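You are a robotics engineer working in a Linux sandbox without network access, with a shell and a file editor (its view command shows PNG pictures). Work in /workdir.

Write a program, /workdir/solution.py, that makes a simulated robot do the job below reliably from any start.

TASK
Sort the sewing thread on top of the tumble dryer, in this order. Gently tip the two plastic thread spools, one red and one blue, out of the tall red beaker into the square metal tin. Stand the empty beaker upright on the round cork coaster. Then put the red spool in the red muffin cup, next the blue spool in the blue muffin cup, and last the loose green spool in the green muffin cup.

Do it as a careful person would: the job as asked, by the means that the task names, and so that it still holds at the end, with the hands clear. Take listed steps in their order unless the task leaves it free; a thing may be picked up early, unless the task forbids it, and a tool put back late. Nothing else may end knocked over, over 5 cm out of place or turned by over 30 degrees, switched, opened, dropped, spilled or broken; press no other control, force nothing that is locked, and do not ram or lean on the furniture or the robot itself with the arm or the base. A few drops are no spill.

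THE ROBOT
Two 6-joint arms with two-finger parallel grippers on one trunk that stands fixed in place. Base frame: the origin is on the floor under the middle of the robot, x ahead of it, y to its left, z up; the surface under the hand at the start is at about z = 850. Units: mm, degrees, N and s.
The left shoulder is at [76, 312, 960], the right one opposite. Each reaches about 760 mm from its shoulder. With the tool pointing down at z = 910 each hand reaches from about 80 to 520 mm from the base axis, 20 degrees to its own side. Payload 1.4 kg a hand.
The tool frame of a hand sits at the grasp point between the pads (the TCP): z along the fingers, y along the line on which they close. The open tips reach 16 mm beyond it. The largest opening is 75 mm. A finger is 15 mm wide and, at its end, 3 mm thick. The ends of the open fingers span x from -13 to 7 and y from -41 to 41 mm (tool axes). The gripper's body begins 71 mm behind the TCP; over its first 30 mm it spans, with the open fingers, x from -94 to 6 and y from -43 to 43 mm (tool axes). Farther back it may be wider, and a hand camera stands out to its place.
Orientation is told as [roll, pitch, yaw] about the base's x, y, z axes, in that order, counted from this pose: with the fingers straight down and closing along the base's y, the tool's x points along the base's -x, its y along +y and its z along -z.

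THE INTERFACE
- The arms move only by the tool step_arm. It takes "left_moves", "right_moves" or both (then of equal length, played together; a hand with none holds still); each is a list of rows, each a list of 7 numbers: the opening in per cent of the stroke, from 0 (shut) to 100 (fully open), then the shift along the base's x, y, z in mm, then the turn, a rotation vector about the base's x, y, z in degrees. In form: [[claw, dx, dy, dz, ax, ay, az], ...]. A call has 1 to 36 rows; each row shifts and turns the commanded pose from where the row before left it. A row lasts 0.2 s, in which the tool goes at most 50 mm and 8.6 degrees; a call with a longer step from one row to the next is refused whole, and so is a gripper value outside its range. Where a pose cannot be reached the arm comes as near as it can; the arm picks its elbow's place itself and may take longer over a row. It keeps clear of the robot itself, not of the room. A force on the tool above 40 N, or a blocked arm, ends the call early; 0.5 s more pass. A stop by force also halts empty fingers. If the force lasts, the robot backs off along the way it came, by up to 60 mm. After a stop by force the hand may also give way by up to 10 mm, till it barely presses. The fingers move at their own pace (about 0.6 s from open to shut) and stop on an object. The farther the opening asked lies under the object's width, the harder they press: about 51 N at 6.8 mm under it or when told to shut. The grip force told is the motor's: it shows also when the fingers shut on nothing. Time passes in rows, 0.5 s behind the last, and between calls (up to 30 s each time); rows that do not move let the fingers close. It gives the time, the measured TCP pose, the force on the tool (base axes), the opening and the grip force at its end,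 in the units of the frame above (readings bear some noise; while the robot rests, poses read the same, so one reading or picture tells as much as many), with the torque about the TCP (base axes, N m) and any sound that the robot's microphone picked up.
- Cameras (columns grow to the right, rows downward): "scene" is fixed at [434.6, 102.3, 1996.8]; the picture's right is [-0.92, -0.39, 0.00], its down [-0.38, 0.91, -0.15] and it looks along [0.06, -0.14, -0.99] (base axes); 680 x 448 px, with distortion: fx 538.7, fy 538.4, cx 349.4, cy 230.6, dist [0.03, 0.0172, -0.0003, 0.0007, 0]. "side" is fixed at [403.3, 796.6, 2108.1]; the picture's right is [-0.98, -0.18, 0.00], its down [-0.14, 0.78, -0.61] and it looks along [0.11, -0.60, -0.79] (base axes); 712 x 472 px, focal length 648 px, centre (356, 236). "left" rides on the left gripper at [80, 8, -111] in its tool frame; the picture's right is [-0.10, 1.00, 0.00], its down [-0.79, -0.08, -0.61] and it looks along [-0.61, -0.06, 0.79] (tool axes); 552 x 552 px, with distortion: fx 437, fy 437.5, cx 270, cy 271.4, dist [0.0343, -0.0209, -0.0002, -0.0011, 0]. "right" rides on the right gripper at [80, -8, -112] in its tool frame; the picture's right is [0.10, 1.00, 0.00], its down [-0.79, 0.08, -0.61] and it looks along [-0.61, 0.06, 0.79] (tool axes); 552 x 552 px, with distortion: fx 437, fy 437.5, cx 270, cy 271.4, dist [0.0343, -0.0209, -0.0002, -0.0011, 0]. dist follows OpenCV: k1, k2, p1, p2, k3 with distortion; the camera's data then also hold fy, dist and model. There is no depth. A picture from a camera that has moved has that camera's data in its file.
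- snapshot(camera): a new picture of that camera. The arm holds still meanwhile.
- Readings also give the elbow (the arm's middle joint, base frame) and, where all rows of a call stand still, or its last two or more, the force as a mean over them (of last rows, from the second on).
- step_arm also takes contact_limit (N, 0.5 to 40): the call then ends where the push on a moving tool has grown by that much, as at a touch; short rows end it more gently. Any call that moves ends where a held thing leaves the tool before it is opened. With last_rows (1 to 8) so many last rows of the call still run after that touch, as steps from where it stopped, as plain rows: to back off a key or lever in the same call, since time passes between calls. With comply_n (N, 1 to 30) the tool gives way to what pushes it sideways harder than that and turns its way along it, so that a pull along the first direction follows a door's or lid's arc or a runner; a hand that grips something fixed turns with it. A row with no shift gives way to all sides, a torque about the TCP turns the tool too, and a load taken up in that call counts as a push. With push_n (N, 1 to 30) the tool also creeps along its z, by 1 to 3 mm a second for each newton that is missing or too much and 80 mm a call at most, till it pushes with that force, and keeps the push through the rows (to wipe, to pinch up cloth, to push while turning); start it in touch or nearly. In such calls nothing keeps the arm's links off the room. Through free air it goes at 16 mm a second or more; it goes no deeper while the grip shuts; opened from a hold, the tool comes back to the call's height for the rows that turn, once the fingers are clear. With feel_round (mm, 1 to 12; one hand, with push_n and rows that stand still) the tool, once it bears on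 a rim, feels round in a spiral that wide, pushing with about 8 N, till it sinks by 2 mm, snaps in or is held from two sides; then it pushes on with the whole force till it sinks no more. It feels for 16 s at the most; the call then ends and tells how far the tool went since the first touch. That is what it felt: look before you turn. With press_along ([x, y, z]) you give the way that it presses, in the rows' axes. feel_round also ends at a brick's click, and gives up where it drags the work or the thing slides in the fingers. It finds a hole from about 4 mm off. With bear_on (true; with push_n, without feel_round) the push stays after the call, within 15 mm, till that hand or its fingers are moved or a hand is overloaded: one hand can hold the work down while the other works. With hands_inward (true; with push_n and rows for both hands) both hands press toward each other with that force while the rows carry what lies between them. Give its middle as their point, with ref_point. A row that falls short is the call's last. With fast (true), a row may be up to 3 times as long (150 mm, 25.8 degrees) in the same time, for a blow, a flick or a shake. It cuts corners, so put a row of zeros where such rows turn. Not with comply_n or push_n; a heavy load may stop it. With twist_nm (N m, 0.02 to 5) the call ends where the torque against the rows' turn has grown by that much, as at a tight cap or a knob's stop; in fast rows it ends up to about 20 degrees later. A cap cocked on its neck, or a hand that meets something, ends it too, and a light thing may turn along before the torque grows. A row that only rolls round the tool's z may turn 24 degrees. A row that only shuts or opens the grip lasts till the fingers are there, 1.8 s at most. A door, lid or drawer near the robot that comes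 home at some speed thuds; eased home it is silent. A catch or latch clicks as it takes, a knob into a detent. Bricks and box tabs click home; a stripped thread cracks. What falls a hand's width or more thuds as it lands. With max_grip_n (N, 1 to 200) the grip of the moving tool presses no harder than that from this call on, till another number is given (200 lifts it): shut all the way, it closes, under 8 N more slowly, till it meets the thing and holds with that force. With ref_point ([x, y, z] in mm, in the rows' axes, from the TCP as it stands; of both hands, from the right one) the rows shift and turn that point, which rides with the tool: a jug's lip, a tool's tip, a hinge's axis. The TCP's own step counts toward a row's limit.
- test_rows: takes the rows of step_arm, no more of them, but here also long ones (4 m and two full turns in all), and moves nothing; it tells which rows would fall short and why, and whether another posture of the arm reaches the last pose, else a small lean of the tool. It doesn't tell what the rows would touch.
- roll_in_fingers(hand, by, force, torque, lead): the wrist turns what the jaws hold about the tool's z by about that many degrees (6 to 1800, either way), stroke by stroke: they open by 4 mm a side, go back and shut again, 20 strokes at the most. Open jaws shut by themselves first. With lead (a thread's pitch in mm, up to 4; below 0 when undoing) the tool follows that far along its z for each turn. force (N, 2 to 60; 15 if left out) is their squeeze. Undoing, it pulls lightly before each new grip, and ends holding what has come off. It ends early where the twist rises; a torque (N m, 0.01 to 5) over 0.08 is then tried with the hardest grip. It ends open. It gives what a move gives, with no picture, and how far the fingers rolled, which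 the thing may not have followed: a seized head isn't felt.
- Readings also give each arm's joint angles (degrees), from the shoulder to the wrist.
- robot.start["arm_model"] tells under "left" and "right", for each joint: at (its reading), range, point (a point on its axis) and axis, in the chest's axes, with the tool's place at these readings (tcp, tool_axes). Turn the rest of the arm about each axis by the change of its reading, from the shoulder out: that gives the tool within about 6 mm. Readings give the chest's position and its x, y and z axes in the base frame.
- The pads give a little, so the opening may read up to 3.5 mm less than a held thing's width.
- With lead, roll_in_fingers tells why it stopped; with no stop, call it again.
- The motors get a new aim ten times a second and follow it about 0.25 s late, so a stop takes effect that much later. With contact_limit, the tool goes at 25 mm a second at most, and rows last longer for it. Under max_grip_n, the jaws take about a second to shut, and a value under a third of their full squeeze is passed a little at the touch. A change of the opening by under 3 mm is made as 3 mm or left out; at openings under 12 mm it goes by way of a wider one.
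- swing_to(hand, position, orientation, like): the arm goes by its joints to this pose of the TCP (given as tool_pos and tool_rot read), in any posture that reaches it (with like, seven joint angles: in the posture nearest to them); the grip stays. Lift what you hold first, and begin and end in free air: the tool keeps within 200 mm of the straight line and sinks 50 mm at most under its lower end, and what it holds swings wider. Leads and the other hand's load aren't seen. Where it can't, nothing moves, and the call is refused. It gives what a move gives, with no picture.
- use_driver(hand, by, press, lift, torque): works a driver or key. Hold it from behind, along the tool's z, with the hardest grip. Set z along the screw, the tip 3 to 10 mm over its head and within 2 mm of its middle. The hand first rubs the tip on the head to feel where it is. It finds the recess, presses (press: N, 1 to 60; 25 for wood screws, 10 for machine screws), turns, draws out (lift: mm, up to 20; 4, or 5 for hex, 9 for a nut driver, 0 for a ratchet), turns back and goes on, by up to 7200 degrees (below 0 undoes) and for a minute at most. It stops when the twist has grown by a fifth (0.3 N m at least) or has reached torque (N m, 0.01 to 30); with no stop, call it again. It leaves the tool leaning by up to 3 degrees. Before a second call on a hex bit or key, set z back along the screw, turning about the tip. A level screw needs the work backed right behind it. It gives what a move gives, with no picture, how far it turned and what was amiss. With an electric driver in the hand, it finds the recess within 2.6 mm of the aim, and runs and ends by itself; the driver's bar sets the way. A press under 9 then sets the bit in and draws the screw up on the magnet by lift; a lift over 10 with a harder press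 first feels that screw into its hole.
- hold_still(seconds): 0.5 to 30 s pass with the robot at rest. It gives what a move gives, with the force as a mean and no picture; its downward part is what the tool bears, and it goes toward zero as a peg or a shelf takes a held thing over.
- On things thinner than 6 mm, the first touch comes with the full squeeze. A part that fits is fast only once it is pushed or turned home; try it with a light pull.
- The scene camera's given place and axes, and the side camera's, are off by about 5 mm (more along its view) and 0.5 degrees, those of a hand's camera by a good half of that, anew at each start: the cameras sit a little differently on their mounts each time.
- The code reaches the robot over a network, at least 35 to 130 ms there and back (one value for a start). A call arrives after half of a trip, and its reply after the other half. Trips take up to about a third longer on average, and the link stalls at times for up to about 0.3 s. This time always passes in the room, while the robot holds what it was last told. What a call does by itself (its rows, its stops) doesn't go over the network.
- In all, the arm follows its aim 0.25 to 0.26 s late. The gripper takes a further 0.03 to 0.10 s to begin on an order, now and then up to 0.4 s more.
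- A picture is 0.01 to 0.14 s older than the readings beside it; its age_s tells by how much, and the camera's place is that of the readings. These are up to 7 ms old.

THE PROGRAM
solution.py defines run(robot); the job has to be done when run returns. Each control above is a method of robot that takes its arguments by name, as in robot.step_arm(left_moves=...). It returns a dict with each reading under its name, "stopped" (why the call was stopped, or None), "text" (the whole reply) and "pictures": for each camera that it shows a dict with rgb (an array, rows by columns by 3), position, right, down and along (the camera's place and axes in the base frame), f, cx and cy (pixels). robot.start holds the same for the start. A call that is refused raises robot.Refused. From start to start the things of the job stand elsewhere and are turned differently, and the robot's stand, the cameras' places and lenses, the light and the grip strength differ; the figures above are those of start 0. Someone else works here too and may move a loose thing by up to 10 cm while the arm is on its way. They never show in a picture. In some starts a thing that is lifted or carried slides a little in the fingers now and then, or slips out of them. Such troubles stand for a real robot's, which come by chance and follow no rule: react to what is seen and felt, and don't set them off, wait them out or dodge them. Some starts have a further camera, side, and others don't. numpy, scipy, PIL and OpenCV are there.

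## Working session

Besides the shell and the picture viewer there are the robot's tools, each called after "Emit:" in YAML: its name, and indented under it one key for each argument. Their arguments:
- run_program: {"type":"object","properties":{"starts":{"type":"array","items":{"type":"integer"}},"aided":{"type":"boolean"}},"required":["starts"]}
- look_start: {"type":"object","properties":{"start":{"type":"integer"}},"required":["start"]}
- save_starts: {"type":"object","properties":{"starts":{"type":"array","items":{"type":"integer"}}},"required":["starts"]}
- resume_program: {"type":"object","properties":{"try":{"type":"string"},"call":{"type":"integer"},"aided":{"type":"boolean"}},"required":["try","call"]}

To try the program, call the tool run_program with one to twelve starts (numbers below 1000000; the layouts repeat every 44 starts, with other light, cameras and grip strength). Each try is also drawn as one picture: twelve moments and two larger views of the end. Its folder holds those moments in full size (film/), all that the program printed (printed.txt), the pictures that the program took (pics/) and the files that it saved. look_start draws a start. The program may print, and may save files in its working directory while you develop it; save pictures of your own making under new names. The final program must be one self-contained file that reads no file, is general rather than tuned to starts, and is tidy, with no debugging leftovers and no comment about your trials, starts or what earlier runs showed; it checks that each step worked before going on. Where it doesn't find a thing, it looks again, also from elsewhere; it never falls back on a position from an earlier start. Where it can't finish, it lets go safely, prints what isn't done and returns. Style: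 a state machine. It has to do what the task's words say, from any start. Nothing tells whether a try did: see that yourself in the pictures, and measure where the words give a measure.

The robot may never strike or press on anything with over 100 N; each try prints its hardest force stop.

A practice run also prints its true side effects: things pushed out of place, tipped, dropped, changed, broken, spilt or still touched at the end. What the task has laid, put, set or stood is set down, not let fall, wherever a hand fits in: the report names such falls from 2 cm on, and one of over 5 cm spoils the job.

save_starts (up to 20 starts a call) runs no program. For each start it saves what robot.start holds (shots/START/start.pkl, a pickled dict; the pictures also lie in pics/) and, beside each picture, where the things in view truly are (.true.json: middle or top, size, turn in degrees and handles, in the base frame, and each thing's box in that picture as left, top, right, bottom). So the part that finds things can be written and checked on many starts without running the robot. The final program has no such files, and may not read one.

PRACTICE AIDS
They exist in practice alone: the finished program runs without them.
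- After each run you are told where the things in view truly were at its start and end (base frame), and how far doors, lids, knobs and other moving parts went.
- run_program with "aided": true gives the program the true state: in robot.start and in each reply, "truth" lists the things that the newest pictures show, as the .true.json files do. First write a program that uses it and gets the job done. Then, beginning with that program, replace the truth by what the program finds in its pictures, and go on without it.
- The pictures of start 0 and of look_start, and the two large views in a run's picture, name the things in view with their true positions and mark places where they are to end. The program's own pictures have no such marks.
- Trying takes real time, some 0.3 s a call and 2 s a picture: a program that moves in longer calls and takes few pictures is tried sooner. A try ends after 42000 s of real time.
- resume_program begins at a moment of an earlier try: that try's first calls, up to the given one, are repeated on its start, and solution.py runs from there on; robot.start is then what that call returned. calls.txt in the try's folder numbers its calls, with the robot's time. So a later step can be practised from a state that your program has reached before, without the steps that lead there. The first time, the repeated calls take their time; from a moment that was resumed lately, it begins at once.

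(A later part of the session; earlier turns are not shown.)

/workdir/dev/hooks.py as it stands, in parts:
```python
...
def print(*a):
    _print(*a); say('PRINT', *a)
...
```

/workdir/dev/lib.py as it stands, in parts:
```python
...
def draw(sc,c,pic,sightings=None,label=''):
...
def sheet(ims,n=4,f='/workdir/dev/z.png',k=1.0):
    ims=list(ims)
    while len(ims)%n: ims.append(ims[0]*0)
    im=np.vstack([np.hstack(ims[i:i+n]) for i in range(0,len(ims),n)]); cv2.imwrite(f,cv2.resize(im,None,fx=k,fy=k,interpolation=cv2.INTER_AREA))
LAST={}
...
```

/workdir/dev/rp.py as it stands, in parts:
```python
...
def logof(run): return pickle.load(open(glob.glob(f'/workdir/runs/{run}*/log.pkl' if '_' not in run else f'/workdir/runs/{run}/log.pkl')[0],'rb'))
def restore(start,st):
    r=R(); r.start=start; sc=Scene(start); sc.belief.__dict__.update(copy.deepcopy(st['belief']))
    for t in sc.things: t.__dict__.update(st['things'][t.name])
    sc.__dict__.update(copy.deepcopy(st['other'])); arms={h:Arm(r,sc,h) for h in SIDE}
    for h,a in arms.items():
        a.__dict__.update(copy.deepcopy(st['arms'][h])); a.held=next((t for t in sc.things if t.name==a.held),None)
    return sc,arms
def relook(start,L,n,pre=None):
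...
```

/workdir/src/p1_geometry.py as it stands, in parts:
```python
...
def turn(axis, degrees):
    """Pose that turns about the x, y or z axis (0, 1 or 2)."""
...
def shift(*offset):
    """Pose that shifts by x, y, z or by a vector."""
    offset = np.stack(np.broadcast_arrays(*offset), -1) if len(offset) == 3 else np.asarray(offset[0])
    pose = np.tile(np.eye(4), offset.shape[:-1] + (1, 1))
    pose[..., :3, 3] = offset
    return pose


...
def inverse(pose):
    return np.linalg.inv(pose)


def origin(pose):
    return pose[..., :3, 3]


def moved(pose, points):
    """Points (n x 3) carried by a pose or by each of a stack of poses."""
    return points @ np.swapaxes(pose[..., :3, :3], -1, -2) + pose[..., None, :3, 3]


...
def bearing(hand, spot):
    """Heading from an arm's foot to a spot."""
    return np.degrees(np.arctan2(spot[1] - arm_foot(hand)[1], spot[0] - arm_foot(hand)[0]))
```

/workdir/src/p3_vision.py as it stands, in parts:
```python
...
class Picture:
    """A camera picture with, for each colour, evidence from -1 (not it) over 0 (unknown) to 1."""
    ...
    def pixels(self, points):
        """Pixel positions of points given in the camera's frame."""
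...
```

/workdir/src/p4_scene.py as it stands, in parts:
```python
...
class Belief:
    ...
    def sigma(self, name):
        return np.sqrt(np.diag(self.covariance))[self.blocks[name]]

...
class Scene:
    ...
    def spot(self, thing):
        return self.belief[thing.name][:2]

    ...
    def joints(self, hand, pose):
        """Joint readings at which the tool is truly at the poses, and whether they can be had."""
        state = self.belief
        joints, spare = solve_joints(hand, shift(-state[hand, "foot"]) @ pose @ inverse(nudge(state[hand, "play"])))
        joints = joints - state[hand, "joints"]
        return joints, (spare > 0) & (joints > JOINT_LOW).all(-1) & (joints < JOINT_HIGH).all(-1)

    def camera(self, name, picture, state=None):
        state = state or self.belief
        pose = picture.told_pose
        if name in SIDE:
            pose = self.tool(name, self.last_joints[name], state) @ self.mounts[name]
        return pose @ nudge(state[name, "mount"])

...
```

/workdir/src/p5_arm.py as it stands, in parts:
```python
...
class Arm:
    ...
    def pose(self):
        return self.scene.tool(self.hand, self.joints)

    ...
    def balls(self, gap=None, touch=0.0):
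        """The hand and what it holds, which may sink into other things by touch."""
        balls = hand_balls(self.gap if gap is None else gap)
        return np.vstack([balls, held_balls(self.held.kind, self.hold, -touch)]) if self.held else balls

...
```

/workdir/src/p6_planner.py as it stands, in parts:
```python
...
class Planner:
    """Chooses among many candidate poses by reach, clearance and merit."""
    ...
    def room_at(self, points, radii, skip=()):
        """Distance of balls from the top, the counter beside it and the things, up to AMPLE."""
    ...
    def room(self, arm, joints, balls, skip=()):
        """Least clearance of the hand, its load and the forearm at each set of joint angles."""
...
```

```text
Setback: the green spool is nowhere to be seen
Setback: the green spool is nowhere to be seen
Setback: the green spool is nowhere to be seen
Not done: the green spool is not in its cup.
calls 410 robot time 679.9 real 2145 cpu 39

start 11: the program ran to its end; ended at 836 s after 504 calls; force stops 0; side effects: none; picture: runs/010_start11/film.png
truly, at the start (base frame, mm): plastic beaker middle [654.0, 234.0, 915.0], turned -76.0 degrees; square cake tin middle [700.0, 20.0, 875.0], turned -163.0 degrees; coaster middle [482.0, 203.0, 852.0], turned -135.0 degrees; thread spool middle [651.0, 246.0, 875.0], turned -82.0 degrees; silicone muffin cup middle [452.0, -205.0, 866.0], turned 58.0 degrees; thread spool middle [657.0, 221.0, 878.0], turned -81.0 degrees; silicone muffin cup middle [611.0, -190.0, 866.0], turned 0.0 degrees; thread spool middle [450.0, -305.0, 870.0], turned -176.0 degrees; silicone muffin cup middle [663.0, -279.0, 866.0], turned 45.0 degrees; tumble dryer start button middle [344.0, -275.0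, 760.0], slid to -0.0 (shut 0.0, open 2.0); tumble dryer power button middle [344.0, -170.0, 760.0], slid to -0.0 (shut 0.0, open 2.0); washing machine soap drawer middle [447.0, -454.0, 770.0], slid to 0.0 (shut 0.0, open 200.0); linen napkin middle [521.0, 521.0, 914.0], its own corners [[363.0, 344.0, 916.0], [686.0, 365.0, 915.0], [672.0, 687.0, 917.0], [349.0, 667.0, 915.0]], 100% lying open; gym towel middle [590.0, -510.0, 856.0], its own corners [[802.0, -587.0, 853.0], [802.0, -580.0, 859.0], [381.0, -580.0, 859.0], [381.0, -584.0, 853.0]], 52% lying open; tumble dryer program dial middle [336.0, -15.0, 776.0], turned to -0.0 degrees (shut 0.0, open 315.0); laundry cabinet right drawer middle [504.0, 547.0, 778.0], slid to 0.0 (shut 0.0, open 370.0)
truly, at the end (base frame, mm): plastic beaker middle [478.0, 205.0, 920.0], turned -103.0 degrees; square cake tin middle [674.0, 15.0, 875.0], turned -146.0 degrees; coaster middle [481.0, 205.0, 852.0], turned -136.0 degrees; thread spool middle [452.0, -205.0, 873.0], turned 151.0 degrees; silicone muffin cup middle [452.0, -205.0, 866.0], turned 58.0 degrees; thread spool middle [611.0, -190.0, 872.0], turned 163.0 degrees; silicone muffin cup middle [611.0, -190.0, 866.0], turned 0.0 degrees; thread spool middle [669.0, -280.0, 875.0], turned 166.0 degrees; silicone muffin cup middle [663.0, -279.0, 866.0], turned 45.0 degrees; tumble dryer power button middle [344.0, -170.0, 760.0], slid to -0.0 (shut 0.0, open 2.0); tumble dryer water tank middle [418.0, 168.0, 768.0], slid to 0.0 (shut 0.0, open 200.0); linen napkin middle [521.0, 521.0, 914.0], its own corners [[363.0, 344.0, 916.0], [686.0, 365.0, 915.0], [672.0, 687.0, 917.0], [349.0, 667.0, 915.0]], 100% lying open; washing machine soap drawer middle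 [447.0, -454.0, 770.0], slid to 0.0 (shut 0.0, open 200.0); tumble dryer program dial middle [336.0, -15.0, 776.0], turned to -0.0 degrees (shut 0.0, open 315.0); gym towel middle [590.0, -510.0, 856.0], its own corners [[802.0, -587.0, 853.0], [802.0, -580.0, 859.0], [381.0, -580.0, 859.0], [381.0, -584.0, 853.0]], 52% lying open; washing machine program dial middle [356.0, -635.0, 776.0], turned to -0.0 degrees (shut 0.0, open 315.0)
truly, parts that move: tumble dryer start button slides from 0 (shut) to 2 (open) mm: -0 at the start, -0 to -0 on the way, -0 at the end; tumble dryer power button slides from 0 (shut) to 2 (open) mm: -0 at the start, -0 to -0 on the way, -0 at the end; washing machine soap drawer slides from 0 (shut) to 200 (open) mm: 0 at the start, 0 to 0 on the way, 0 at the end; tumble dryer program dial turns from 0 (shut) to 315 (open) degrees: -0 at the start, -0 to -0 on the way, -0 at the end; laundry cabinet right drawer slides from 0 (shut) to 370 (open) mm: 0 at the start, 0 to 0 on the way, 0 at the end; tumble dryer water tank slides from 0 (shut) to 200 (open) mm: 0 at the start, 0 to 0 on the way, 0 at the end; washing machine program dial turns from 0 (shut) to 315 (open) degrees: -0 at the start, -0 to -0 on the way, -0 at the end; iron heat dial turns from 0 (shut) to 270 (open) degrees: 0 at the start, 0 to 0 on the way, 0 at the end
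Setback: something is in the way of the grip on the red spool
Setback: something is in the way of the grip on the red spool
Setback: something is in the way of the grip on the red spool
Setback: something is in the way of the grip on the red spool
Setback: the fingers missed the blue spool
Setback: something is in the way of the grip on the blue spool
Done.
calls 504 robot time 834.9 real 3157 cpu 261

start 13: the program ran to its end; ended at 309 s after 201 calls; force stops 0; side effects: none; picture: runs/010_start13/film.png
truly, at the start (base frame, mm): plastic beaker middle [729.0, 293.0, 915.0], turned -154.0 degrees; square cake tin middle [721.0, 41.0, 875.0], turned 178.0 degrees; coaster middle [571.0, 229.0, 852.0], turned -104.0 degrees; thread spool middle [740.0, 298.0, 875.0], turned -160.0 degrees; silicone muffin cup middle [460.0, -101.0, 866.0], turned -170.0 degrees; thread spool middle [717.0, 287.0, 878.0], turned -159.0 degrees; silicone muffin cup middle [627.0, -140.0, 866.0], turned 0.0 degrees; thread spool middle [531.0, -239.0, 870.0], turned 12.0 degrees; silicone muffin cup middle [763.0, -232.0, 866.0], turned 171.0 degrees; tumble dryer water tank middle [418.0, 218.0, 768.0], slid to 0.0 (shut 0.0, open 200.0); tumble dryer start button middle [344.0, -225.0, 760.0], slid to -0.0 (shut 0.0, open 2.0); washing machine soap drawer middle [447.0, -404.0, 770.0], slid to 0.0 (shut 0.0, open 200.0); tumble dryer program dial middle [336.0, 35.0, 776.0], turned to -0.0 degrees (shut 0.0, open 315.0); gym towel middle [590.0, -460.0, 856.0], its own corners [[802.0, -537.0, 853.0], [802.0, -530.0, 859.0], [381.0, -530.0, 859.0], [381.0, -534.0, 853.0]], 52% lying open; linen napkin middle [521.0, 571.0, 914.0], its own corners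 [[363.0, 394.0, 916.0], [686.0, 415.0, 915.0], [672.0, 737.0, 917.0], [349.0, 717.0, 915.0]], 100% lying open; laundry pod middle [448.0, -701.0, 859.0], turned 60.0 degrees
truly, at the end (base frame, mm): plastic beaker middle [574.0, 225.0, 920.0], turned 180.0 degrees; square cake tin middle [717.0, 31.0, 875.0], turned 179.0 degrees; coaster middle [571.0, 229.0, 852.0], turned -104.0 degrees; thread spool middle [461.0, -101.0, 873.0], turned 143.0 degrees; silicone muffin cup middle [461.0, -101.0, 866.0], turned -171.0 degrees; thread spool middle [625.0, -146.0, 875.0], turned 85.0 degrees; silicone muffin cup middle [625.0, -141.0, 866.0], turned 0.0 degrees; thread spool middle [760.0, -235.0, 878.0], turned -10.0 degrees; silicone muffin cup middle [763.0, -232.0, 866.0], turned 171.0 degrees; tumble dryer water tank middle [418.0, 218.0, 768.0], slid to 0.0 (shut 0.0, open 200.0); washing machine soap drawer middle [447.0, -404.0, 770.0], slid to 0.0 (shut 0.0, open 200.0); tumble dryer power button middle [344.0, -120.0, 760.0], slid to -0.0 (shut 0.0, open 2.0); tumble dryer program dial middle [336.0, 35.0, 776.0], turned to -0.0 degrees (shut 0.0, open 315.0); linen napkin middle [521.0, 571.0, 914.0], its own corners [[363.0, 394.0, 916.0], [686.0, 415.0, 915.0], [672.0, 737.0, 917.0], [349.0, 717.0, 915.0]], 100% lying open; gym towel middle [590.0, -460.0, 856.0], its own corners [[802.0, -537.0, 853.0], [802.0, -530.0, 859.0], [381.0, -530.0, 859.0], [381.0, -534.0, 853.0]], 52% lying open; washing machine program dial middle [356.0, -585.0, 776.0], turned to -0.0 degrees (shut 0.0, open 315.0)
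truly, parts that move: tumble dryer water tank slides from 0 (shut) to 200 (open) mm: 0 at the start, 0 to 0 on the way, 0 at the end; tumble dryer start button slides from 0 (shut) to 2 (open) mm: -0 at the start, -0 to -0 on the way, -0 at the end; washing machine soap drawer slides from 0 (shut) to 200 (open) mm: 0 at the start, 0 to 0 on the way, 0 at the end; tumble dryer program dial turns from 0 (shut) to 315 (open) degrees: -0 at the start, -0 to -0 on the way, -0 at the end; washing machine program dial turns from 0 (shut) to 315 (open) degrees: -0 at the start, -0 to -0 on the way, -0 at the end; tumble dryer power button slides from 0 (shut) to 2 (open) mm: -0 at the start, -0 to -0 on the way, -0 at the end; laundry cabinet right drawer slides from 0 (shut) to 370 (open) mm: 0 at the start, 0 to 0 on the way, 0 at the end
Done.
calls 201 robot time 308.1 real 1051 cpu 15

start 16: the program ran to its end; ended at 285 s after 188 calls; force stops 0; side effects: none; picture: runs/010_start16/film.png
truly, at the start (base frame, mm): plastic beaker middle [623.0, 284.0, 915.0], turned 84.0 degrees; square cake tin middle [504.0, 96.0, 875.0], turned 88.0 degrees; coaster middle [463.0, 300.0, 852.0], turned 45.0 degrees; thread spool middle [622.0, 271.0, 875.0], turned 92.0 degrees; silicone muffin cup middle [472.0, -95.0, 866.0], turned 152.0 degrees; thread spool middle [625.0, 298.0, 877.0], turned 91.0 degrees; silicone muffin cup middle [573.0, -72.0, 866.0], turned -86.0 degrees; thread spool middle [439.0, -203.0, 870.0], turned -90.0 degrees; silicone muffin cup middle [787.0, -124.0, 866.0], turned -30.0 degrees; tumble dryer water tank middle [368.0, 268.0, 768.0], slid to 0.0 (shut 0.0, open 200.0); washing machine soap drawer middle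 [397.0, -354.0, 770.0], slid to 0.0 (shut 0.0, open 200.0); gym towel middle [540.0, -410.0, 856.0], its own corners [[752.0, -487.0, 853.0], [752.0, -480.0, 859.0], [331.0, -480.0, 859.0], [331.0, -484.0, 853.0]], 52% lying open; tumble dryer program dial middle [286.0, 85.0, 776.0], turned to -0.0 degrees (shut 0.0, open 315.0); washing machine program dial middle [306.0, -535.0, 776.0], turned to -0.0 degrees (shut 0.0, open 315.0); linen napkin middle [471.0, 621.0, 914.0], its own corners [[313.0, 444.0, 916.0], [636.0, 465.0, 915.0], [622.0, 787.0, 917.0], [299.0, 767.0, 915.0]], 100% lying open; laundry pod middle [398.0, -651.0, 859.0], turned 60.0 degrees
truly, at the end (base frame, mm): plastic beaker middle [461.0, 301.0, 920.0], turned 79.0 degrees; square cake tin middle [504.0, 96.0, 875.0], turned 87.0 degrees; coaster middle [463.0, 300.0, 852.0], turned 45.0 degrees; thread spool middle [473.0, -95.0, 873.0], turned -33.0 degrees; silicone muffin cup middle [473.0, -95.0, 866.0], turned 153.0 degrees; thread spool middle [571.0, -71.0, 873.0], turned 161.0 degrees; silicone muffin cup middle [571.0, -71.0, 866.0], turned -83.0 degrees; thread spool middle [782.0, -127.0, 879.0], turned -110.0 degrees; silicone muffin cup middle [787.0, -124.0, 866.0], turned -30.0 degrees; tumble dryer water tank middle [368.0, 268.0, 768.0], slid to 0.0 (shut 0.0, open 200.0); washing machine soap drawer middle [397.0, -354.0, 770.0], slid to 0.0 (shut 0.0, open 200.0); gym towel middle [540.0, -410.0, 856.0], its own corners [[752.0, -487.0, 853.0], [752.0, -480.0, 859.0], [331.0, -480.0, 859.0], [331.0, -484.0, 853.0]], 52% lying open; tumble dryer program dial middle [286.0, 85.0, 776.0], turned to -0.0 degrees (shut 0.0, open 315.0); washing machine program dial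 middle [306.0, -535.0, 776.0], turned to -0.0 degrees (shut 0.0, open 315.0); tumble dryer power button middle [294.0, -70.0, 760.0], slid to -0.0 (shut 0.0, open 2.0); linen napkin middle [471.0, 621.0, 914.0], its own corners [[313.0, 444.0, 916.0], [636.0, 465.0, 915.0], [622.0, 787.0, 917.0], [299.0, 767.0, 915.0]], 100% lying open
truly, parts that move: tumble dryer water tank slides from 0 (shut) to 200 (open) mm: 0 at the start, 0 to 0 on the way, 0 at the end; washing machine soap drawer slides from 0 (shut) to 200 (open) mm: 0 at the start, 0 to 0 on the way, 0 at the end; tumble dryer program dial turns from 0 (shut) to 315 (open) degrees: -0 at the start, -0 to -0 on the way, -0 at the end; washing machine program dial turns from 0 (shut) to 315 (open) degrees: -0 at the start, -0 to -0 on the way, -0 at the end; tumble dryer power button slides from 0 (shut) to 2 (open) mm: -0 at the start, -0 to -0 on the way, -0 at the end
Setback: something is in the way of the grip on the red spool
Done.
calls 188 robot time 284.8 real 968 cpu 14

start 20: the program ran to its end; ended at 367 s after 235 calls; force stops 0; side effects: none; picture: runs/010_start20/film.png
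truly, at the start (base frame, mm): plastic beaker middle [709.0, 334.0, 915.0], turned 152.0 degrees; square cake tin middle [586.0, 80.0, 875.0], turned 0.0 degrees; coaster middle [573.0, 261.0, 852.0], turned -48.0 degrees; thread spool middle [720.0, 328.0, 875.0], turned 160.0 degrees; silicone muffin cup middle [484.0, -90.0, 866.0], turned -139.0 degrees; thread spool middle [696.0, 340.0, 877.0], turned 160.0 degrees; silicone muffin cup middle [585.0, -89.0, 866.0], turned -112.0 degrees; thread spool middle [546.0, -185.0, 870.0], turned 54.0 degrees; silicone muffin cup middle [685.0, -169.0, 866.0], turned 97.0 degrees; tumble dryer water tank middle [368.0, 268.0, 768.0], slid to 0.0 (shut 0.0, open 200.0); washing machine soap drawer middle [397.0, -354.0, 770.0], slid to 0.0 (shut 0.0, open 200.0); gym towel middle [540.0, -410.0, 856.0], its own corners [[752.0, -487.0, 853.0], [752.0, -480.0, 859.0], [331.0, -480.0, 859.0], [331.0, -484.0, 853.0]], 52% lying open; tumble dryer program dial middle [286.0, 85.0, 776.0], turned to -0.0 degrees (shut 0.0, open 315.0); linen napkin middle [471.0, 621.0, 914.0], its own corners [[313.0, 444.0, 916.0], [636.0, 465.0, 915.0], [622.0, 787.0, 917.0], [299.0, 767.0, 915.0]], 100% lying open; laundry pod middle [398.0, -651.0, 859.0], turned 60.0 degrees; laundry pod middle [448.0, -651.0, 857.0], turned 91.0 degrees
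truly, at the end (base frame, mm): plastic beaker middle [576.0, 261.0, 920.0], turned 128.0 degrees; square cake tin middle [587.0, 80.0, 875.0], turned 0.0 degrees; coaster middle [573.0, 261.0, 852.0], turned -47.0 degrees; thread spool middle [484.0, -91.0, 872.0], turned -63.0 degrees; silicone muffin cup middle [484.0, -91.0, 866.0], turned -132.0 degrees; thread spool middle [585.0, -89.0, 873.0], turned 148.0 degrees; silicone muffin cup middle [585.0, -89.0, 866.0], turned -112.0 degrees; thread spool middle [690.0, -166.0, 875.0], turned 8.0 degrees; silicone muffin cup middle [685.0, -169.0, 866.0], turned 97.0 degrees; tumble dryer water tank middle [368.0, 268.0, 768.0], slid to 0.0 (shut 0.0, open 200.0); washing machine soap drawer middle [397.0, -354.0, 770.0], slid to 0.0 (shut 0.0, open 200.0); gym towel middle [540.0, -410.0, 856.0], its own corners [[752.0, -487.0, 853.0], [752.0, -480.0, 859.0], [331.0, -480.0, 859.0], [331.0, -484.0, 853.0]], 52% lying open; tumble dryer program dial middle [286.0, 85.0, 776.0], turned to -0.0 degrees (shut 0.0, open 315.0); washing machine program dial middle [306.0, -535.0, 776.0], turned to -0.0 degrees (shut 0.0, open 315.0); tumble dryer power button middle [294.0, -70.0, 760.0], slid to -0.0 (shut 0.0, open 2.0); linen napkin middle [471.0, 621.0, 914.0], its own corners [[313.0, 444.0, 916.0], [636.0, 465.0, 915.0], [622.0, 787.0, 917.0], [299.0, 767.0, 915.0]], 100% lying open
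truly, parts that move: tumble dryer water tank slides from 0 (shut) to 200 (open) mm: 0 at the start, 0 to 0 on the way, 0 at the end; washing machine soap drawer slides from 0 (shut) to 200 (open) mm: 0 at the start, 0 to 0 on the way, 0 at the end; tumble dryer program dial turns from 0 (shut) to 315 (open) degrees: -0 at the start, -0 to -0 on the way, -0 at the end; washing machine program dial turns from 0 (shut) to 315 (open) degrees: -0 at the start, -0 to -0 on the way, -0 at the end; tumble dryer start button slides from 0 (shut) to 2 (open) mm: -0 at the start, -0 to -0 on the way, -0 at the end; tumble dryer power button slides from 0 (shut) to 2 (open) mm: -0 at the start, -0 to -0 on the way, -0 at the end
Setback: the fingers missed the blue spool
Done.
calls 235 robot time 366.0 real 1168 cpu 18

start 24: the program ran to its end; ended at 1529 s after 1084 calls; force stops 2, the hardest at 40 N; side effects: none; picture: runs/010_start24/film.png
truly, at the start (base frame, mm): plastic beaker middle [753.0, 168.0, 915.0], turned -61.0 degrees; square cake tin middle [552.0, 11.0, 875.0], turned -107.0 degrees; coaster middle [603.0, 224.0, 852.0], turned -166.0 degrees; thread spool middle [747.0, 179.0, 875.0], turned -67.0 degrees; silicone muffin cup middle [607.0, -190.0, 866.0], turned 0.0 degrees; thread spool middle [760.0, 156.0, 878.0], turned -66.0 degrees; silicone muffin cup middle [697.0, -190.0, 866.0], turned 0.0 degrees; thread spool middle [544.0, -300.0, 870.0], turned 158.0 degrees; silicone muffin cup middle [820.0, -266.0, 866.0], turned -121.0 degrees; tumble dryer start button middle [444.0, -275.0, 760.0], slid to -0.0 (shut 0.0, open 2.0); tumble dryer power button middle [444.0, -170.0, 760.0], slid to -0.0 (shut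 0.0, open 2.0); washing machine soap drawer middle [547.0, -454.0, 770.0], slid to 0.0 (shut 0.0, open 200.0); tumble dryer water tank middle [518.0, 168.0, 768.0], slid to 0.0 (shut 0.0, open 200.0); tumble dryer program dial middle [436.0, -15.0, 776.0], turned to -0.0 degrees (shut 0.0, open 315.0); washing machine program dial middle [456.0, -635.0, 776.0], turned to -0.0 degrees (shut 0.0, open 315.0); gym towel middle [690.0, -510.0, 856.0], its own corners [[902.0, -587.0, 853.0], [902.0, -580.0, 859.0], [481.0, -580.0, 859.0], [481.0, -584.0, 853.0]], 52% lying open
truly, at the end (base frame, mm): plastic beaker middle [605.0, 223.0, 920.0], turned -63.0 degrees; square cake tin middle [552.0, 21.0, 875.0], turned -106.0 degrees; coaster middle [603.0, 224.0, 852.0], turned -166.0 degrees; thread spool middle [607.0, -190.0, 873.0], turned -108.0 degrees; silicone muffin cup middle [607.0, -190.0, 866.0], turned 0.0 degrees; thread spool middle [698.0, -189.0, 876.0], turned 112.0 degrees; silicone muffin cup middle [697.0, -190.0, 866.0], turned 0.0 degrees; thread spool middle [819.0, -261.0, 875.0], turned 118.0 degrees; silicone muffin cup middle [820.0, -266.0, 866.0], turned -121.0 degrees; tumble dryer start button middle [444.0, -275.0, 760.0], slid to -0.0 (shut 0.0, open 2.0); tumble dryer power button middle [444.0, -170.0, 760.0], slid to -0.0 (shut 0.0, open 2.0); tumble dryer water tank middle [518.0, 168.0, 768.0], slid to 0.0 (shut 0.0, open 200.0); washing machine soap drawer middle [547.0, -454.0, 770.0], slid to 0.0 (shut 0.0, open 200.0); tumble dryer program dial middle [436.0, -15.0, 776.0], turned to -0.0 degrees (shut 0.0, open 315.0); linen napkin middle [621.0, 521.0, 914.0], its own corners [[463.0, 344.0, 916.0], [786.0, 365.0, 915.0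], [772.0, 687.0, 917.0], [449.0, 667.0, 915.0]], 100% lying open
truly, parts that move: tumble dryer start button slides from 0 (shut) to 2 (open) mm: -0 at the start, -0 to -0 on the way, -0 at the end; tumble dryer power button slides from 0 (shut) to 2 (open) mm: -0 at the start, -0 to -0 on the way, -0 at the end; washing machine soap drawer slides from 0 (shut) to 200 (open) mm: 0 at the start, 0 to 0 on the way, 0 at the end; tumble dryer water tank slides from 0 (shut) to 200 (open) mm: 0 at the start, 0 to 0 on the way, 0 at the end; tumble dryer program dial turns from 0 (shut) to 315 (open) degrees: -0 at the start, -0 to -0 on the way, -0 at the end; washing machine program dial turns from 0 (shut) to 315 (open) degrees: -0 at the start, -0 to -0 on the way, -0 at the end; laundry cabinet right drawer slides from 0 (shut) to 370 (open) mm: 0 at the start, 0 to 0 on the way, 0 at the end; tumble dryer door turns from 0 (shut) to 130 (open) degrees: 0 at the start, 0 to 0 on the way, 0 at the end
Setback: something is in the way of the grip on the beaker
Setback: the right arm stopped: stopped in row 5 (right hand): the force on the tool passed its limit at 40 N (the readings are from after the stop); the commanded pose is now the measured one
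Setback: the fingers missed the red spool
Setback: the right arm stopped: stopped in row 2 (right hand): the force on the tool passed its limit at 40 N (the readings are from after the stop); the commanded pose is now the measured one
Setback: the green spool has missed its cup
Setback: the green spool is nowhere to be seen
Setback: the green spool can't be freed
Setback: the green spool can't be freed
Setback: the green spool can't be freed
Setback: the green spool can't be freed
Setback: the green spool can't be freed
Setback: the green spool can't be freed
Not done: the green spool is not in its cup.
calls 1084 robot time 1529.0 real 5049 cpu 87

start 34: the program ran to its end; ended at 380 s after 233 calls; force stops 0; side effects: none; picture: runs/010_start34/film.png
truly, at the start (base frame, mm): plastic beaker middle [725.0, 282.0, 915.0], turned -46.0 degrees; square cake tin middle [704.0, 82.0, 875.0], turned -15.0 degrees; coaster middle [532.0, 316.0, 852.0], turned 144.0 degrees; silicone muffin cup middle [516.0, -94.0, 866.0], turned -92.0 degrees; thread spool middle [734.0, 272.0, 878.0], turned -51.0 degrees; silicone muffin cup middle [608.0, -110.0, 866.0], turned -173.0 degrees; thread spool middle [540.0, -198.0, 870.0], turned -43.0 degrees; silicone muffin cup middle [824.0, -163.0, 866.0], turned -122.0 degrees; tumble dryer water tank middle [368.0, 268.0, 768.0], slid to 0.0 (shut 0.0, open 200.0); washing machine soap drawer middle [397.0, -354.0, 770.0], slid to 0.0 (shut 0.0, open 200.0); gym towel middle [540.0, -410.0, 856.0], its own corners [[752.0, -487.0, 853.0], [752.0, -480.0, 859.0], [331.0, -480.0, 859.0], [331.0, -484.0, 853.0]], 52% lying open; tumble dryer program dial middle [286.0, 85.0, 776.0], turned to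 -0.0 degrees (shut 0.0, open 315.0); linen napkin middle [471.0, 621.0, 914.0], its own corners [[313.0, 444.0, 916.0], [636.0, 465.0, 915.0], [622.0, 787.0, 917.0], [299.0, 767.0, 915.0]], 100% lying open; laundry cabinet right drawer middle [454.0, 647.0, 778.0], slid to 0.0 (shut 0.0, open 370.0)
truly, at the end (base frame, mm): plastic beaker middle [534.0, 316.0, 920.0], turned -45.0 degrees; square cake tin middle [688.0, 91.0, 875.0], turned -14.0 degrees; coaster middle [532.0, 316.0, 852.0], turned 144.0 degrees; thread spool middle [515.0, -97.0, 875.0], turned 120.0 degrees; silicone muffin cup middle [516.0, -94.0, 866.0], turned -92.0 degrees; thread spool middle [603.0, -114.0, 875.0], turned 128.0 degrees; silicone muffin cup middle [608.0, -110.0, 866.0], turned -173.0 degrees; thread spool middle [831.0, -172.0, 879.0], turned -20.0 degrees; silicone muffin cup middle [824.0, -163.0, 866.0], turned -122.0 degrees; washing machine soap drawer middle [397.0, -354.0, 770.0], slid to 0.0 (shut 0.0, open 200.0); tumble dryer water tank middle [368.0, 268.0, 768.0], slid to 0.0 (shut 0.0, open 200.0); tumble dryer start button middle [294.0, -175.0, 760.0], slid to -0.0 (shut 0.0, open 2.0); gym towel middle [540.0, -410.0, 856.0], its own corners [[752.0, -487.0, 853.0], [752.0, -480.0, 859.0], [331.0, -480.0, 859.0], [331.0, -484.0, 853.0]], 52% lying open; tumble dryer program dial middle [286.0, 85.0, 776.0], turned to -0.0 degrees (shut 0.0, open 315.0); tumble dryer power button middle [294.0, -70.0, 760.0], slid to -0.0 (shut 0.0, open 2.0); linen napkin middle [471.0, 621.0, 914.0], its own corners [[313.0, 444.0, 916.0], [636.0, 465.0, 915.0], [622.0, 787.0, 917.0], [299.0, 767.0, 915.0]], 100% lying open
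truly, parts that move: tumble dryer water tank slides from 0 (shut) to 200 (open) mm: 0 at the start, 0 to 0 on the way, 0 at the end; washing machine soap drawer slides from 0 (shut) to 200 (open) mm: 0 at the start, 0 to 0 on the way, 0 at the end; tumble dryer program dial turns from 0 (shut) to 315 (open) degrees: -0 at the start, -0 to -0 on the way, -0 at the end; laundry cabinet right drawer slides from 0 (shut) to 370 (open) mm: 0 at the start, 0 to 0 on the way, 0 at the end; tumble dryer start button slides from 0 (shut) to 2 (open) mm: -0 at the start, -0 to -0 on the way, -0 at the end; tumble dryer power button slides from 0 (shut) to 2 (open) mm: -0 at the start, -0 to -0 on the way, -0 at the end; iron heat dial turns from 0 (shut) to 270 (open) degrees: 0 at the start, 0 to 0 on the way, 0 at the end
Done.
calls 233 robot time 379.2 real 1289 cpu 15

start 38: the program ran to its end; ended at 144 s after 168 calls; force stops 0; side effects: none; picture: runs/010_start38/film.png
truly, at the start (base frame, mm): plastic beaker middle [749.0, 267.0, 915.0], turned -141.0 degrees; square cake tin middle [610.0, 44.0, 875.0], turned -170.0 degrees; coaster middle [520.0, 245.0, 852.0], turned 107.0 degrees; thread spool middle [759.0, 275.0, 875.0], turned -147.0 degrees; silicone muffin cup middle [582.0, -140.0, 866.0], turned 0.0 degrees; silicone muffin cup middle [692.0, -138.0, 866.0], turned -105.0 degrees; thread spool middle [647.0, -243.0, 870.0], turned 17.0 degrees; silicone muffin cup middle [818.0, -188.0, 866.0], turned -139.0 degrees; tumble dryer water tank middle [418.0, 218.0, 768.0], slid to 0.0 (shut 0.0, open 200.0); tumble dryer start button middle [344.0, -225.0, 760.0], slid to -0.0 (shut 0.0, open 2.0); washing machine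 soap drawer middle [447.0, -404.0, 770.0], slid to 0.0 (shut 0.0, open 200.0); tumble dryer program dial middle [336.0, 35.0, 776.0], turned to -0.0 degrees (shut 0.0, open 315.0); gym towel middle [590.0, -460.0, 856.0], its own corners [[802.0, -537.0, 853.0], [802.0, -530.0, 859.0], [381.0, -530.0, 859.0], [381.0, -534.0, 853.0]], 52% lying open; washing machine program dial middle [356.0, -585.0, 776.0], turned to -0.0 degrees (shut 0.0, open 315.0); linen napkin middle [521.0, 571.0, 914.0], its own corners [[363.0, 394.0, 916.0], [686.0, 415.0, 915.0], [672.0, 737.0, 917.0], [349.0, 717.0, 915.0]], 100% lying open; laundry cabinet right drawer middle [504.0, 597.0, 778.0], slid to 0.0 (shut 0.0, open 370.0)
truly, at the end (base frame, mm): plastic beaker middle [757.0, 270.0, 915.0], turned -158.0 degrees; square cake tin middle [610.0, 44.0, 875.0], turned -171.0 degrees; coaster middle [520.0, 245.0, 852.0], turned 107.0 degrees; thread spool middle [602.0, -26.0, 874.0], turned -138.0 degrees; silicone muffin cup middle [582.0, -140.0, 866.0], turned 0.0 degrees; thread spool middle [564.0, -25.0, 868.0], turned 149.0 degrees; silicone muffin cup middle [692.0, -138.0, 866.0], turned -105.0 degrees; thread spool middle [647.0, -243.0, 870.0], turned 17.0 degrees; silicone muffin cup middle [818.0, -188.0, 866.0], turned -139.0 degrees; tumble dryer start button middle [344.0, -225.0, 760.0], slid to -0.0 (shut 0.0, open 2.0); tumble dryer water tank middle [418.0, 218.0, 768.0], slid to 0.0 (shut 0.0, open 200.0); washing machine soap drawer middle [447.0, -404.0, 770.0], slid to 0.0 (shut 0.0, open 200.0); tumble dryer power button middle [344.0, -120.0, 760.0], slid to -0.0 (shut 0.0, open 2.0); tumble dryer program dial middle [336.0, 35.0, 776.0], turned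 to -0.0 degrees (shut 0.0, open 315.0); linen napkin middle [521.0, 571.0, 914.0], its own corners [[363.0, 394.0, 916.0], [686.0, 415.0, 915.0], [672.0, 737.0, 917.0], [349.0, 717.0, 915.0]], 100% lying open; gym towel middle [590.0, -460.0, 856.0], its own corners [[802.0, -537.0, 853.0], [802.0, -530.0, 859.0], [381.0, -530.0, 859.0], [381.0, -534.0, 853.0]], 52% lying open
truly, parts that move: tumble dryer water tank slides from 0 (shut) to 200 (open) mm: 0 at the start, 0 to 0 on the way, 0 at the end; tumble dryer start button slides from 0 (shut) to 2 (open) mm: -0 at the start, -0 to -0 on the way, -0 at the end; washing machine soap drawer slides from 0 (shut) to 200 (open) mm: 0 at the start, 0 to 0 on the way, 0 at the end; tumble dryer program dial turns from 0 (shut) to 315 (open) degrees: -0 at the start, -0 to -0 on the way, -0 at the end; washing machine program dial turns from 0 (shut) to 315 (open) degrees: -0 at the start, -0 to -0 on the way, -0 at the end; laundry cabinet right drawer slides from 0 (shut) to 370 (open) mm: 0 at the start, 0 to 0 on the way, 0 at the end; tumble dryer power button slides from 0 (shut) to 2 (open) mm: -0 at the start, -0 to -0 on the way, -0 at the end; iron heat dial turns from 0 (shut) to 270 (open) degrees: 0 at the start, 0 to 0 on the way, 0 at the end
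Setback: there is no way to stand the beaker on the coaster
Setback: there is no way to stand the beaker on the coaster
Setback: there is no way to stand the beaker on the coaster
Setback: there is no way to stand the beaker on the coaster
Setback: there is no way to stand the beaker on the coaster
Setback: there is no way to stand the beaker on the coaster
Setback: there is no way to stand the beaker on the coaster
Setback: there is no way to stand the beaker on the coaster
Setback: there is no way to stand the beaker on the coaster
Setback: there is no way to stand the beaker on the coaster
Setback: there is no way to stand the beaker on the coaster
Setback: there is no way to stand the beaker on the coaster
Setback: there is no way to stand the beaker on the coaster
Setback: there is no way to stand the beaker on the coaster
Setback: there is no way to stand the beaker on the coaster
Not done: the beaker is not on the coaster; the red spool is not in its cup; the blue spool is not in its cup; the green spool is not in its cup.
calls 168 robot time 143.8 real 609 cpu 15
```

```bash
cd /workdir/runs; grep -v true 010_start38/dev.txt | sed -n 5,26p | cut -c1-170; echo; grep -v true 010_start6/dev.txt | grep -B14 -A8 "missed its cup" | cut -c1-170;  echo; grep -v true 010_start24/dev.txt | grep -B8 -A6 "missed its cup" | cut -c1-170
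```

```text
  #9 scene: bea rc bc gc coa tin gs  
== take_beaker #9 t=9.2
  #11 left: coa tin jump [ 2.9  3.4 -2.3] 
  #13 left: bea tin jump [ 0.7 -1.9 -3.7] 
  #15 left: bea jump [-2.   0.8 -1. ] 
  #23 in(8) [745.8 260.7 906. ] head 17 pitch 22 lean 0 gap 75 room 6.2 merit -5.9 miss [-0.4  0.1 -1.4]
  #24 close gap 68.5 force 21.7
  #26 left:  hold [-2.5  0.   7.3 -0.1 -0.2  0.2]
== pour #26 t=31.7
  #28 left: tin  hold [-4.6 -2.2 -0.5  0.8  0.8 -1.8]
  #30 left: tin  
== check_pour #35 t=57.7
  #37 scene: rc bc gc coa tin rs+new[597 -29   0]S bs+new[566 -16   0]S gs  
== stand_beaker #37 t=64.0
PRINT Setback: there is no way to stand the beaker on the coaster
== recover #37 t=64.0
  #42 scene: rc bc gc coa tin rsS bsS gs  
  #43 side: rc bc gc coa tin rsS bsS gs  
  #44 left: rc coa gs  
  #45 right: MISSING-rc MISSING-bc MISSING-coa  
  #46 scene: rc bc gc coa tin rsS bsS gs  
== stand_beaker #46 t=67.8

== put_spool #178 t=309.6
  #180 right: bc  
  #189 in(9) [ 625.3 -194.9  887.1] head 41 pitch 54 lean 0 gap None room 6.0 merit 4.0 miss [-3.2 -1.3 -2.8]
  #194 right: rc bc gc tin  
== take_spool #194 t=332.6
  #196 right: rc bc gs jump [0.2 2.  0.9] 
  #199 right: bea rc bc coa tin gs  
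  #207 in(8) [ 493.2 -313.6  884.5] head 59 pitch 36 lean 0 gap 50 room 11.0 merit 6.3 miss [1.6 0.3 0. ]
  #208 close gap 27.0 force 15.3
  #210 right: bea rc bc tin  
== put_spool #210 t=357.6
  #214 right: gc jump [-1.7  0.7 -3.7] 
  #222 in(8) [ 788.8 -273.7  898.9] head 2 pitch 24 lean -14 gap None room 8.0 merit 3.2 miss [2.3 1.5 5.7]
  #227 right: MISSING-gc  
PRINT Setback: the green spool has missed its cup
== recover #227 t=384.0
  #235 scene: bea rc bc gc tin MISSING-gs  
  #236 side: bea rc bc gc coa tin MISSING-gs  
  #237 left: bea rc coa tin MISSING-gs  
  #238 right: bea rc bc coa tin MISSING-gs  
== take_spool #238 t=395.9
  #239 scene: bea rc bc gc tin MISSING-gs  
  #240 side: bea rc bc gc coa tin MISSING-gs  

  #229 in(7) [ 540.1 -307.9  884.5] head 75 pitch 36 lean 0 gap 50 room 11.0 merit -0.1 miss [ 0.6  0.5 -0.9]
  #230 close gap 27.0 force 14.3
  #232 right: rc bc tin  
== put_spool #232 t=353.2
  #234 right: gc+8[ 825 -269    0] jump [-1.5 -0.3 -1.9] 
  #238 right: gc  
  #246 in(8) [ 811.9 -268.3  902. ] head 17 pitch 18 lean -42 gap None room 3.8 merit -9.2 miss [ 2.2 -0.2 11.7]
  #251 right: bc gc gs+new[ 956 -214  107]  
PRINT Setback: the green spool has missed its cup
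== recover #251 t=381.4
  #259 scene: bea rc bc gc+4[ 818 -269    0] tin MISSING-gs  
  #260 side: bea rc bc gc coa tin MISSING-gs  
  #261 left: bea coa tin MISSING-gs  
  #262 right: rc bc tin MISSING-gs  
== take_spool #262 t=392.6
```

```bash
cd /workdir/dev; python3 - <<'EOF' 2>&1 | cut -c1-220
from rp import *
ims=[]
for run,ns in (('010_start6',[227]),('010_start24',[251]),('010_start38',[45])):
    start,L=logof(run)
    for n in ns:
        sc,arms,pic,c=relook(start,L,n); ims.append(draw(sc,c,pic,LAST['s'],run[4:]+' '+str(n)))
sheet(ims,3,k=.85)
start,L=logof('010_start38')
st=next(l for l in L if l[0]=='state' and l[2]=='stand_beaker')
sc,arms=restore(start,st[3]); a=arms['left']; pl=Planner(sc)
print(a.hold.round(2), sc.counter_edge, sc.spot(sc.coaster))
foot=np.r_[sc.spot(sc.coaster),855]
ahead = moved(inverse(a.hold), np.array([[0.0, 0.0, 0.0], [0.0, 0.0, 1.0]]))
facing = np.degrees(np.arctan2(*(ahead[1] - ahead[0])[1::-1]))
heading = np.arange(-60.0, 61.0, 15.0)
poses = shift(foot) @ turn(2, bearing(a.hand, foot) + heading - facing) @ inverse(a.hold)
j,ok=sc.joints('left',poses); b=a.balls(touch=12.)
for q,o,P in zip(j,ok,poses):
    r=pl.room_at(moved(P,b[:,:3]),b[:,3]); print(q.round(),o,pl.room(a,q[None],b).round(1),b[r.argmin()].round(),r.min().round(1))
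EOF
```

```text
227 right [] odd ['green spool'] missing ['green cup']
251 right ['blue cup', 'green cup', ('green spool', [956.0, -214.0, 107.0])] odd [] missing []
45 right [] odd [] missing ['red cup', 'blue cup', 'coaster']
[[-0.4 -0.1 -0.9 43.4]
 [-0.3  1.   0.  -2.1]
 [ 0.9  0.3 -0.4 27.5]
 [ 0.   0.   0.   1. ]] 311.4543371726156 [517.  239.7]
[-11.  29. 102.  20.  25. -61.] True [-66.7] [  87.    0. -118.   18.] -66.7
[ -9.  20. 121. -14.  36. -34.] True [-66.7] [  87.    0. -118.   18.] -66.7
[ -5.  15. 132. -31.  52. -18.] True [-46.3] [  87.    9. -118.   16.] -46.3
[  0.  12. 138. -40.  71.  -8.] True [-13.7] [  87.    9. -118.   16.] -13.7
[  7.  11. 140. -42.  91.   0.] True [-3.] [  87.    0. -118.   18.] -3.0
[ 14.  12. 138. -40. 112.   9.] True [-3.] [  87.    0. -118.   18.] -3.0
[ 20.  15. 132. -32. 130.  19.] True [-3.] [  87.    0. -118.   18.] -3.0
[ 24.  20. 122. -15. 146.  34.] True [-3.] [  87.    0. -118.   18.] -3.0
[ 26.  29. 103.  19. 157.  61.] True [-3.] [  87.    0. -118.   18.] -3.0
```

View /workdir/dev/z.png

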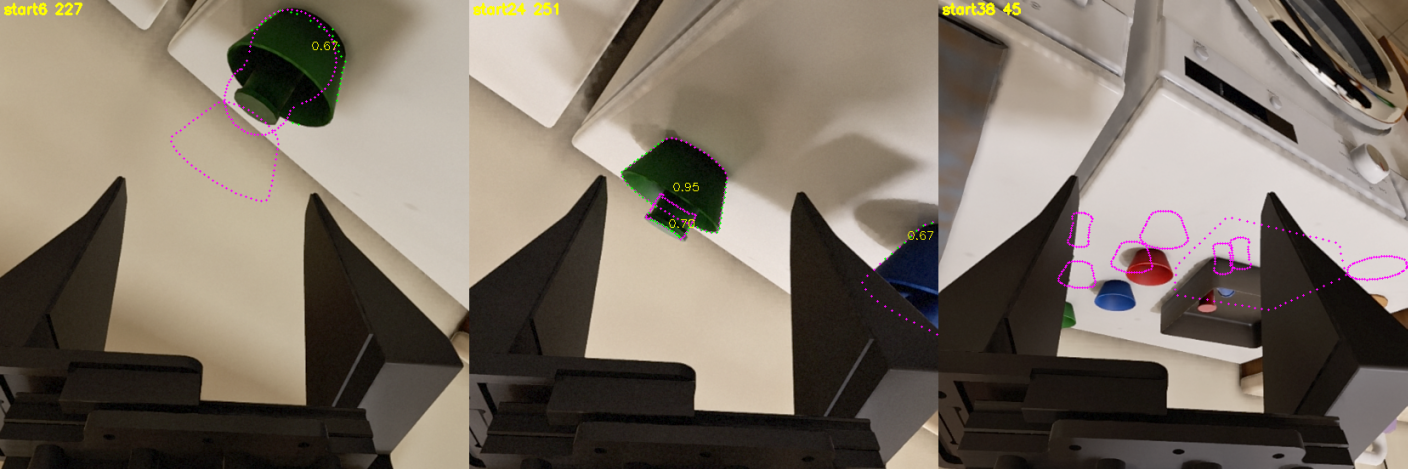

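```bash
cd /workdir/dev; grep -v true ../runs/010_start38/dev.txt | sed -n 1,5p | cut -c1-170; python3 - <<'EOF' 2>&1 | cut -c1-220
from rp import *
np.set_printoptions(suppress=True,precision=1,linewidth=200)
for run,ns in (('010_start6',range(222,229)),('010_start38',[6,7,8,9,40,41,45])):
    start,L=logof(run)
    for c in L:
        if c[0]=='call' and c[1] in ns:
            r=c[4]; p=r.get('pictures',{})
            print(c[1],c[2],{k:(len(v) if isinstance(v,list) else v) for k,v in c[3].items()},r.get('time_s'),r.get('right_joint angles'),r.get('right_finger_gap'),[(k,v.get('age_s')) for k,v in p.items()])
    for l in L:
        if l[0]=='look' and l[2]=='right' and l[1] in (214,227,8,45):
            for st in l[3:5]:
                sc,arms=restore(start,st); print('   ',l[1],sc.belief['right','joints'],sc.belief.sigma(('right','joints')),sc.belief['right','foot'],sc.belief['right','mount'],sc.belief['green cup'],sc.last_joints['right'],l[5])
EOF
```

```text
  #5 scene: bea rc bc gc coa tin gs  
  #6 side: bea rc bc gc coa tin gs  
  #7 left: gc coa tin jump [-6.6 -4.6  3.3] 
  #8 right: MISSING-rc MISSING-bc MISSING-gc MISSING-coa  
  #9 scene: bea rc bc gc coa tin gs  
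222 step_arm {'right_moves': 3} 377.4 [3.4, 71.1, 0.0, 33.2, 5.9, 90.5, -15.6] 27.0 []
223 step_arm {'right_moves': 2} 378.6 [3.4, 71.0, 0.0, 33.4, 5.8, 90.5, -15.6] 34.2 []
224 step_arm {'right_moves': 7} 380.7 [3.3, 73.9, 0.0, 20.5, 17.2, 90.0, -15.7] 34.2 []
225 step_arm {'right_moves': 2} 381.9 [3.3, 74.5, 0.0, 21.1, 16.8, 90.1, -15.7] 52.2 []
226 step_arm {'right_moves': 7} 384.0 [3.2, 56.7, 0.0, 49.1, 20.3, 90.0, -35.0] 75.0 []
227 snapshot {'camera': 'right'} None None None [('right', 0.033)]
228 hold_still {'seconds': 0.5} 385.5 [3.2, 56.5, 0.0, 49.5, 19.7, 90.0, -35.0] 75.0 []
    8 [0. 0. 0. 0. 0. 0.] [0.7 0.7 0.7 2.5 2.5 2.5] [0. 0. 0.] [ 4.2 -0.1 -4.7 -0.1  0.1  0. ] [ 790.6 -272.4   -0. ] [-0.3 26.7 93.3 59.7 90.4 -0.3] ['red cup', 'blue cup', 'coaster', 'tin', 'green spool']
    8 [-0.   0.2  0.2  1.4  0.7  1. ] [0.6 0.6 0.6 0.9 0.5 0.8] [ 0.4  0.9 -2.2] [ 4.2 -0.1 -4.7 -0.   0.1  0. ] [ 791.8 -274.4   -0. ] [ -3.2 -18.9 104.2  73.6  79.  -26. ] ['red cup', 'blue cup', 'coaster', 'tin', 'gre
    214 [-0.3  0.5 -1.   3.1  0.8  1. ] [0.2 0.2 0.3 0.3 0.1 0.2] [ 4.8  0.9 -2.3] [ 4.3 -0.  -4.8 -0.   0.1  0. ] [ 794.4 -276.    -0. ] [-15.8  21.8  97.7  37.9  37.7 -66.8] ['green cup']
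    214 [-0.2  0.7 -1.   3.1  0.8  1. ] [0.2 0.2 0.3 0.3 0.1 0.2] [ 4.9  0.6 -1.5] [ 4.5 -0.  -5.  -0.1  0.   0. ] [ 795.8 -277.    -0. ] [  3.4  69.3  30.   12.2  90.  -15.7] ['green cup']
    227 [-0.2  0.7 -1.   3.1  0.8  1. ] [0.2 0.2 0.3 0.3 0.1 0.2] [ 4.9  0.6 -1.5] [ 4.5 -0.  -5.  -0.1  0.   0. ] [ 795.8 -277.    -0. ] [  3.4  69.3  30.   12.2  90.  -15.7] []
    227 [-0.2  0.7 -1.   3.1  0.8  1. ] [0.2 0.2 0.3 0.3 0.1 0.2] [ 4.9  0.6 -1.5] [ 4.5 -0.  -5.  -0.1  0.   0. ] [ 795.8 -277.    -0. ] [  3.2  56.4  49.3  19.8  90.1 -35. ] []
6 snapshot {'camera': 'side'} None None None [('side', 0.049)]
7 snapshot {'camera': 'left'} None None None [('left', 0.022)]
8 snapshot {'camera': 'right'} None None None [('right', 0.022)]
9 snapshot {'camera': 'scene'} None None None [('scene', 0.054)]
40 hold_still {'seconds': 0.5} 67.1 [-3.7, -19.2, 0.0, 104.9, 73.6, 78.8, -26.7] 75.0 []
41 swing_to {'hand': 'right', 'position': 3, 'orientation': 3, 'like': 7} 67.8 [-3.6, -19.2, 0.0, 104.9, 73.6, 78.8, -26.6] 75.0 []
45 snapshot {'camera': 'right'} None None None [('right', 0.042)]
    8 [0. 0. 0. 0. 0. 0.] [0.7 0.7 0.7 2.5 2.5 2.5] [0. 0. 0.] [-1.5 -0.1 -1.1 -0.1 -0.2  0.1] [ 812.9 -191.    -0. ] [ 0.1 26.8 93.6 59.4 89.6 -0.2] []
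    8 [0. 0. 0. 0. 0. 0.] [0.7 0.7 0.7 2.5 2.5 2.5] [0. 0. 0.] [-1.5 -0.1 -1.1 -0.1 -0.2  0.1] [ 812.9 -191.    -0. ] [ -3.5 -19.2 104.6  73.7  78.9 -26.6] []
    45 [0. 0. 0. 0. 0. 0.] [0.7 0.7 0.7 2.5 2.5 2.5] [0. 0. 0.] [-1.5 -0.1 -1.1 -0.1 -0.2  0.1] [ 810.6 -192.4    0. ] [ -3.5 -19.2 104.6  73.7  78.9 -26.6] []
    45 [0. 0. 0. 0. 0. 0.] [0.7 0.7 0.7 2.5 2.5 2.5] [0. 0. 0.] [-1.5 -0.1 -1.1 -0.1 -0.2  0.1] [ 810.6 -192.4    0. ] [ -3.5 -19.4 105.   73.6  78.8 -26.6] []
```

```bash
cd /workdir/dev; grep -A12 "#222 in" ../runs/010_start6/dev.txt | cut -c1-150; python3 - <<'EOF' 2>&1 | cut -c1-220
from rp import *
np.set_printoptions(suppress=True,precision=1,linewidth=200)
start,L=logof('010_start6')
rep=next(c for c in L if c[0]=='call' and c[1]==227)[4]
pic=Picture(rep['pictures']['right']); print(pic.told_pose.round(2))
print(pic.pixels(moved(inverse(pic.told_pose),np.array([[797,-273,866.]]))))
l=next(l for l in L if l[0]=='look' and l[1]==227)
for st in l[3:5]:
    sc,arms=restore(start,st); C=sc.camera('right',pic); print(origin(C),sc.belief['right','play'],pic.pixels(moved(inverse(C),np.array([[797,-273,866.]]))), sc.pose(sc.cups['green']).round(1)[:3,3], sc.spools['green'].located)
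print([ (t['name'],t['centre'],t.get('box')) for t in (rep['truth']['things'] if isinstance(rep['truth'],dict) else rep['truth'])])
EOF
```

```text
  #222 in(8) [ 788.8 -273.7  898.9] head 2 pitch 24 lean -14 gap None room 8.0 merit 3.2 miss [2.3 1.5 5.7]
      true spool [ 801 -276  876] yaw 41.0 tilt 6
  #227 right: MISSING-gc  
PRINT Setback: the green spool has missed its cup
== recover #227 t=384.0
  #235 scene: bea rc bc gc tin MISSING-gs  
  #236 side: bea rc bc gc coa tin MISSING-gs  
  #237 left: bea rc coa tin MISSING-gs  
  #238 right: bea rc bc coa tin MISSING-gs  
== take_spool #238 t=395.9
  #239 scene: bea rc bc gc tin MISSING-gs  
  #240 side: bea rc bc gc coa tin MISSING-gs  
  #241 left: bea rc coa tin MISSING-gs  
[[  -0.4   -0.2    0.9  603.6]
 [   0.7    0.5    0.5 -347.3]
 [  -0.5    0.8   -0.1  942.2]
 [   0.     0.     0.     1. ]]
[[299.2 145.2]]
[ 647.4 -302.4  903.9] [ 2.   2.  -0.1 -0.1  0.2  0.1] [[307.7  64.2]] [ 795.8 -277.   850. ] False
[ 593.9 -346.9  934.6] [ 0.6  0.6 -0.  -0.   0.1  0. ] [[277.5 180.5]] [ 795.8 -277.   850. ] True
[('plastic beaker', [496.0, 225.0, 920.0], None), ('square cake tin', [584.0, 7.0, 875.0], None), ('coaster', [497.0, 223.0, 852.0], None), ('thread spool', [511.0, -173.0, 872.0], None), ('silicone muffin cup', [511.0, 
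```

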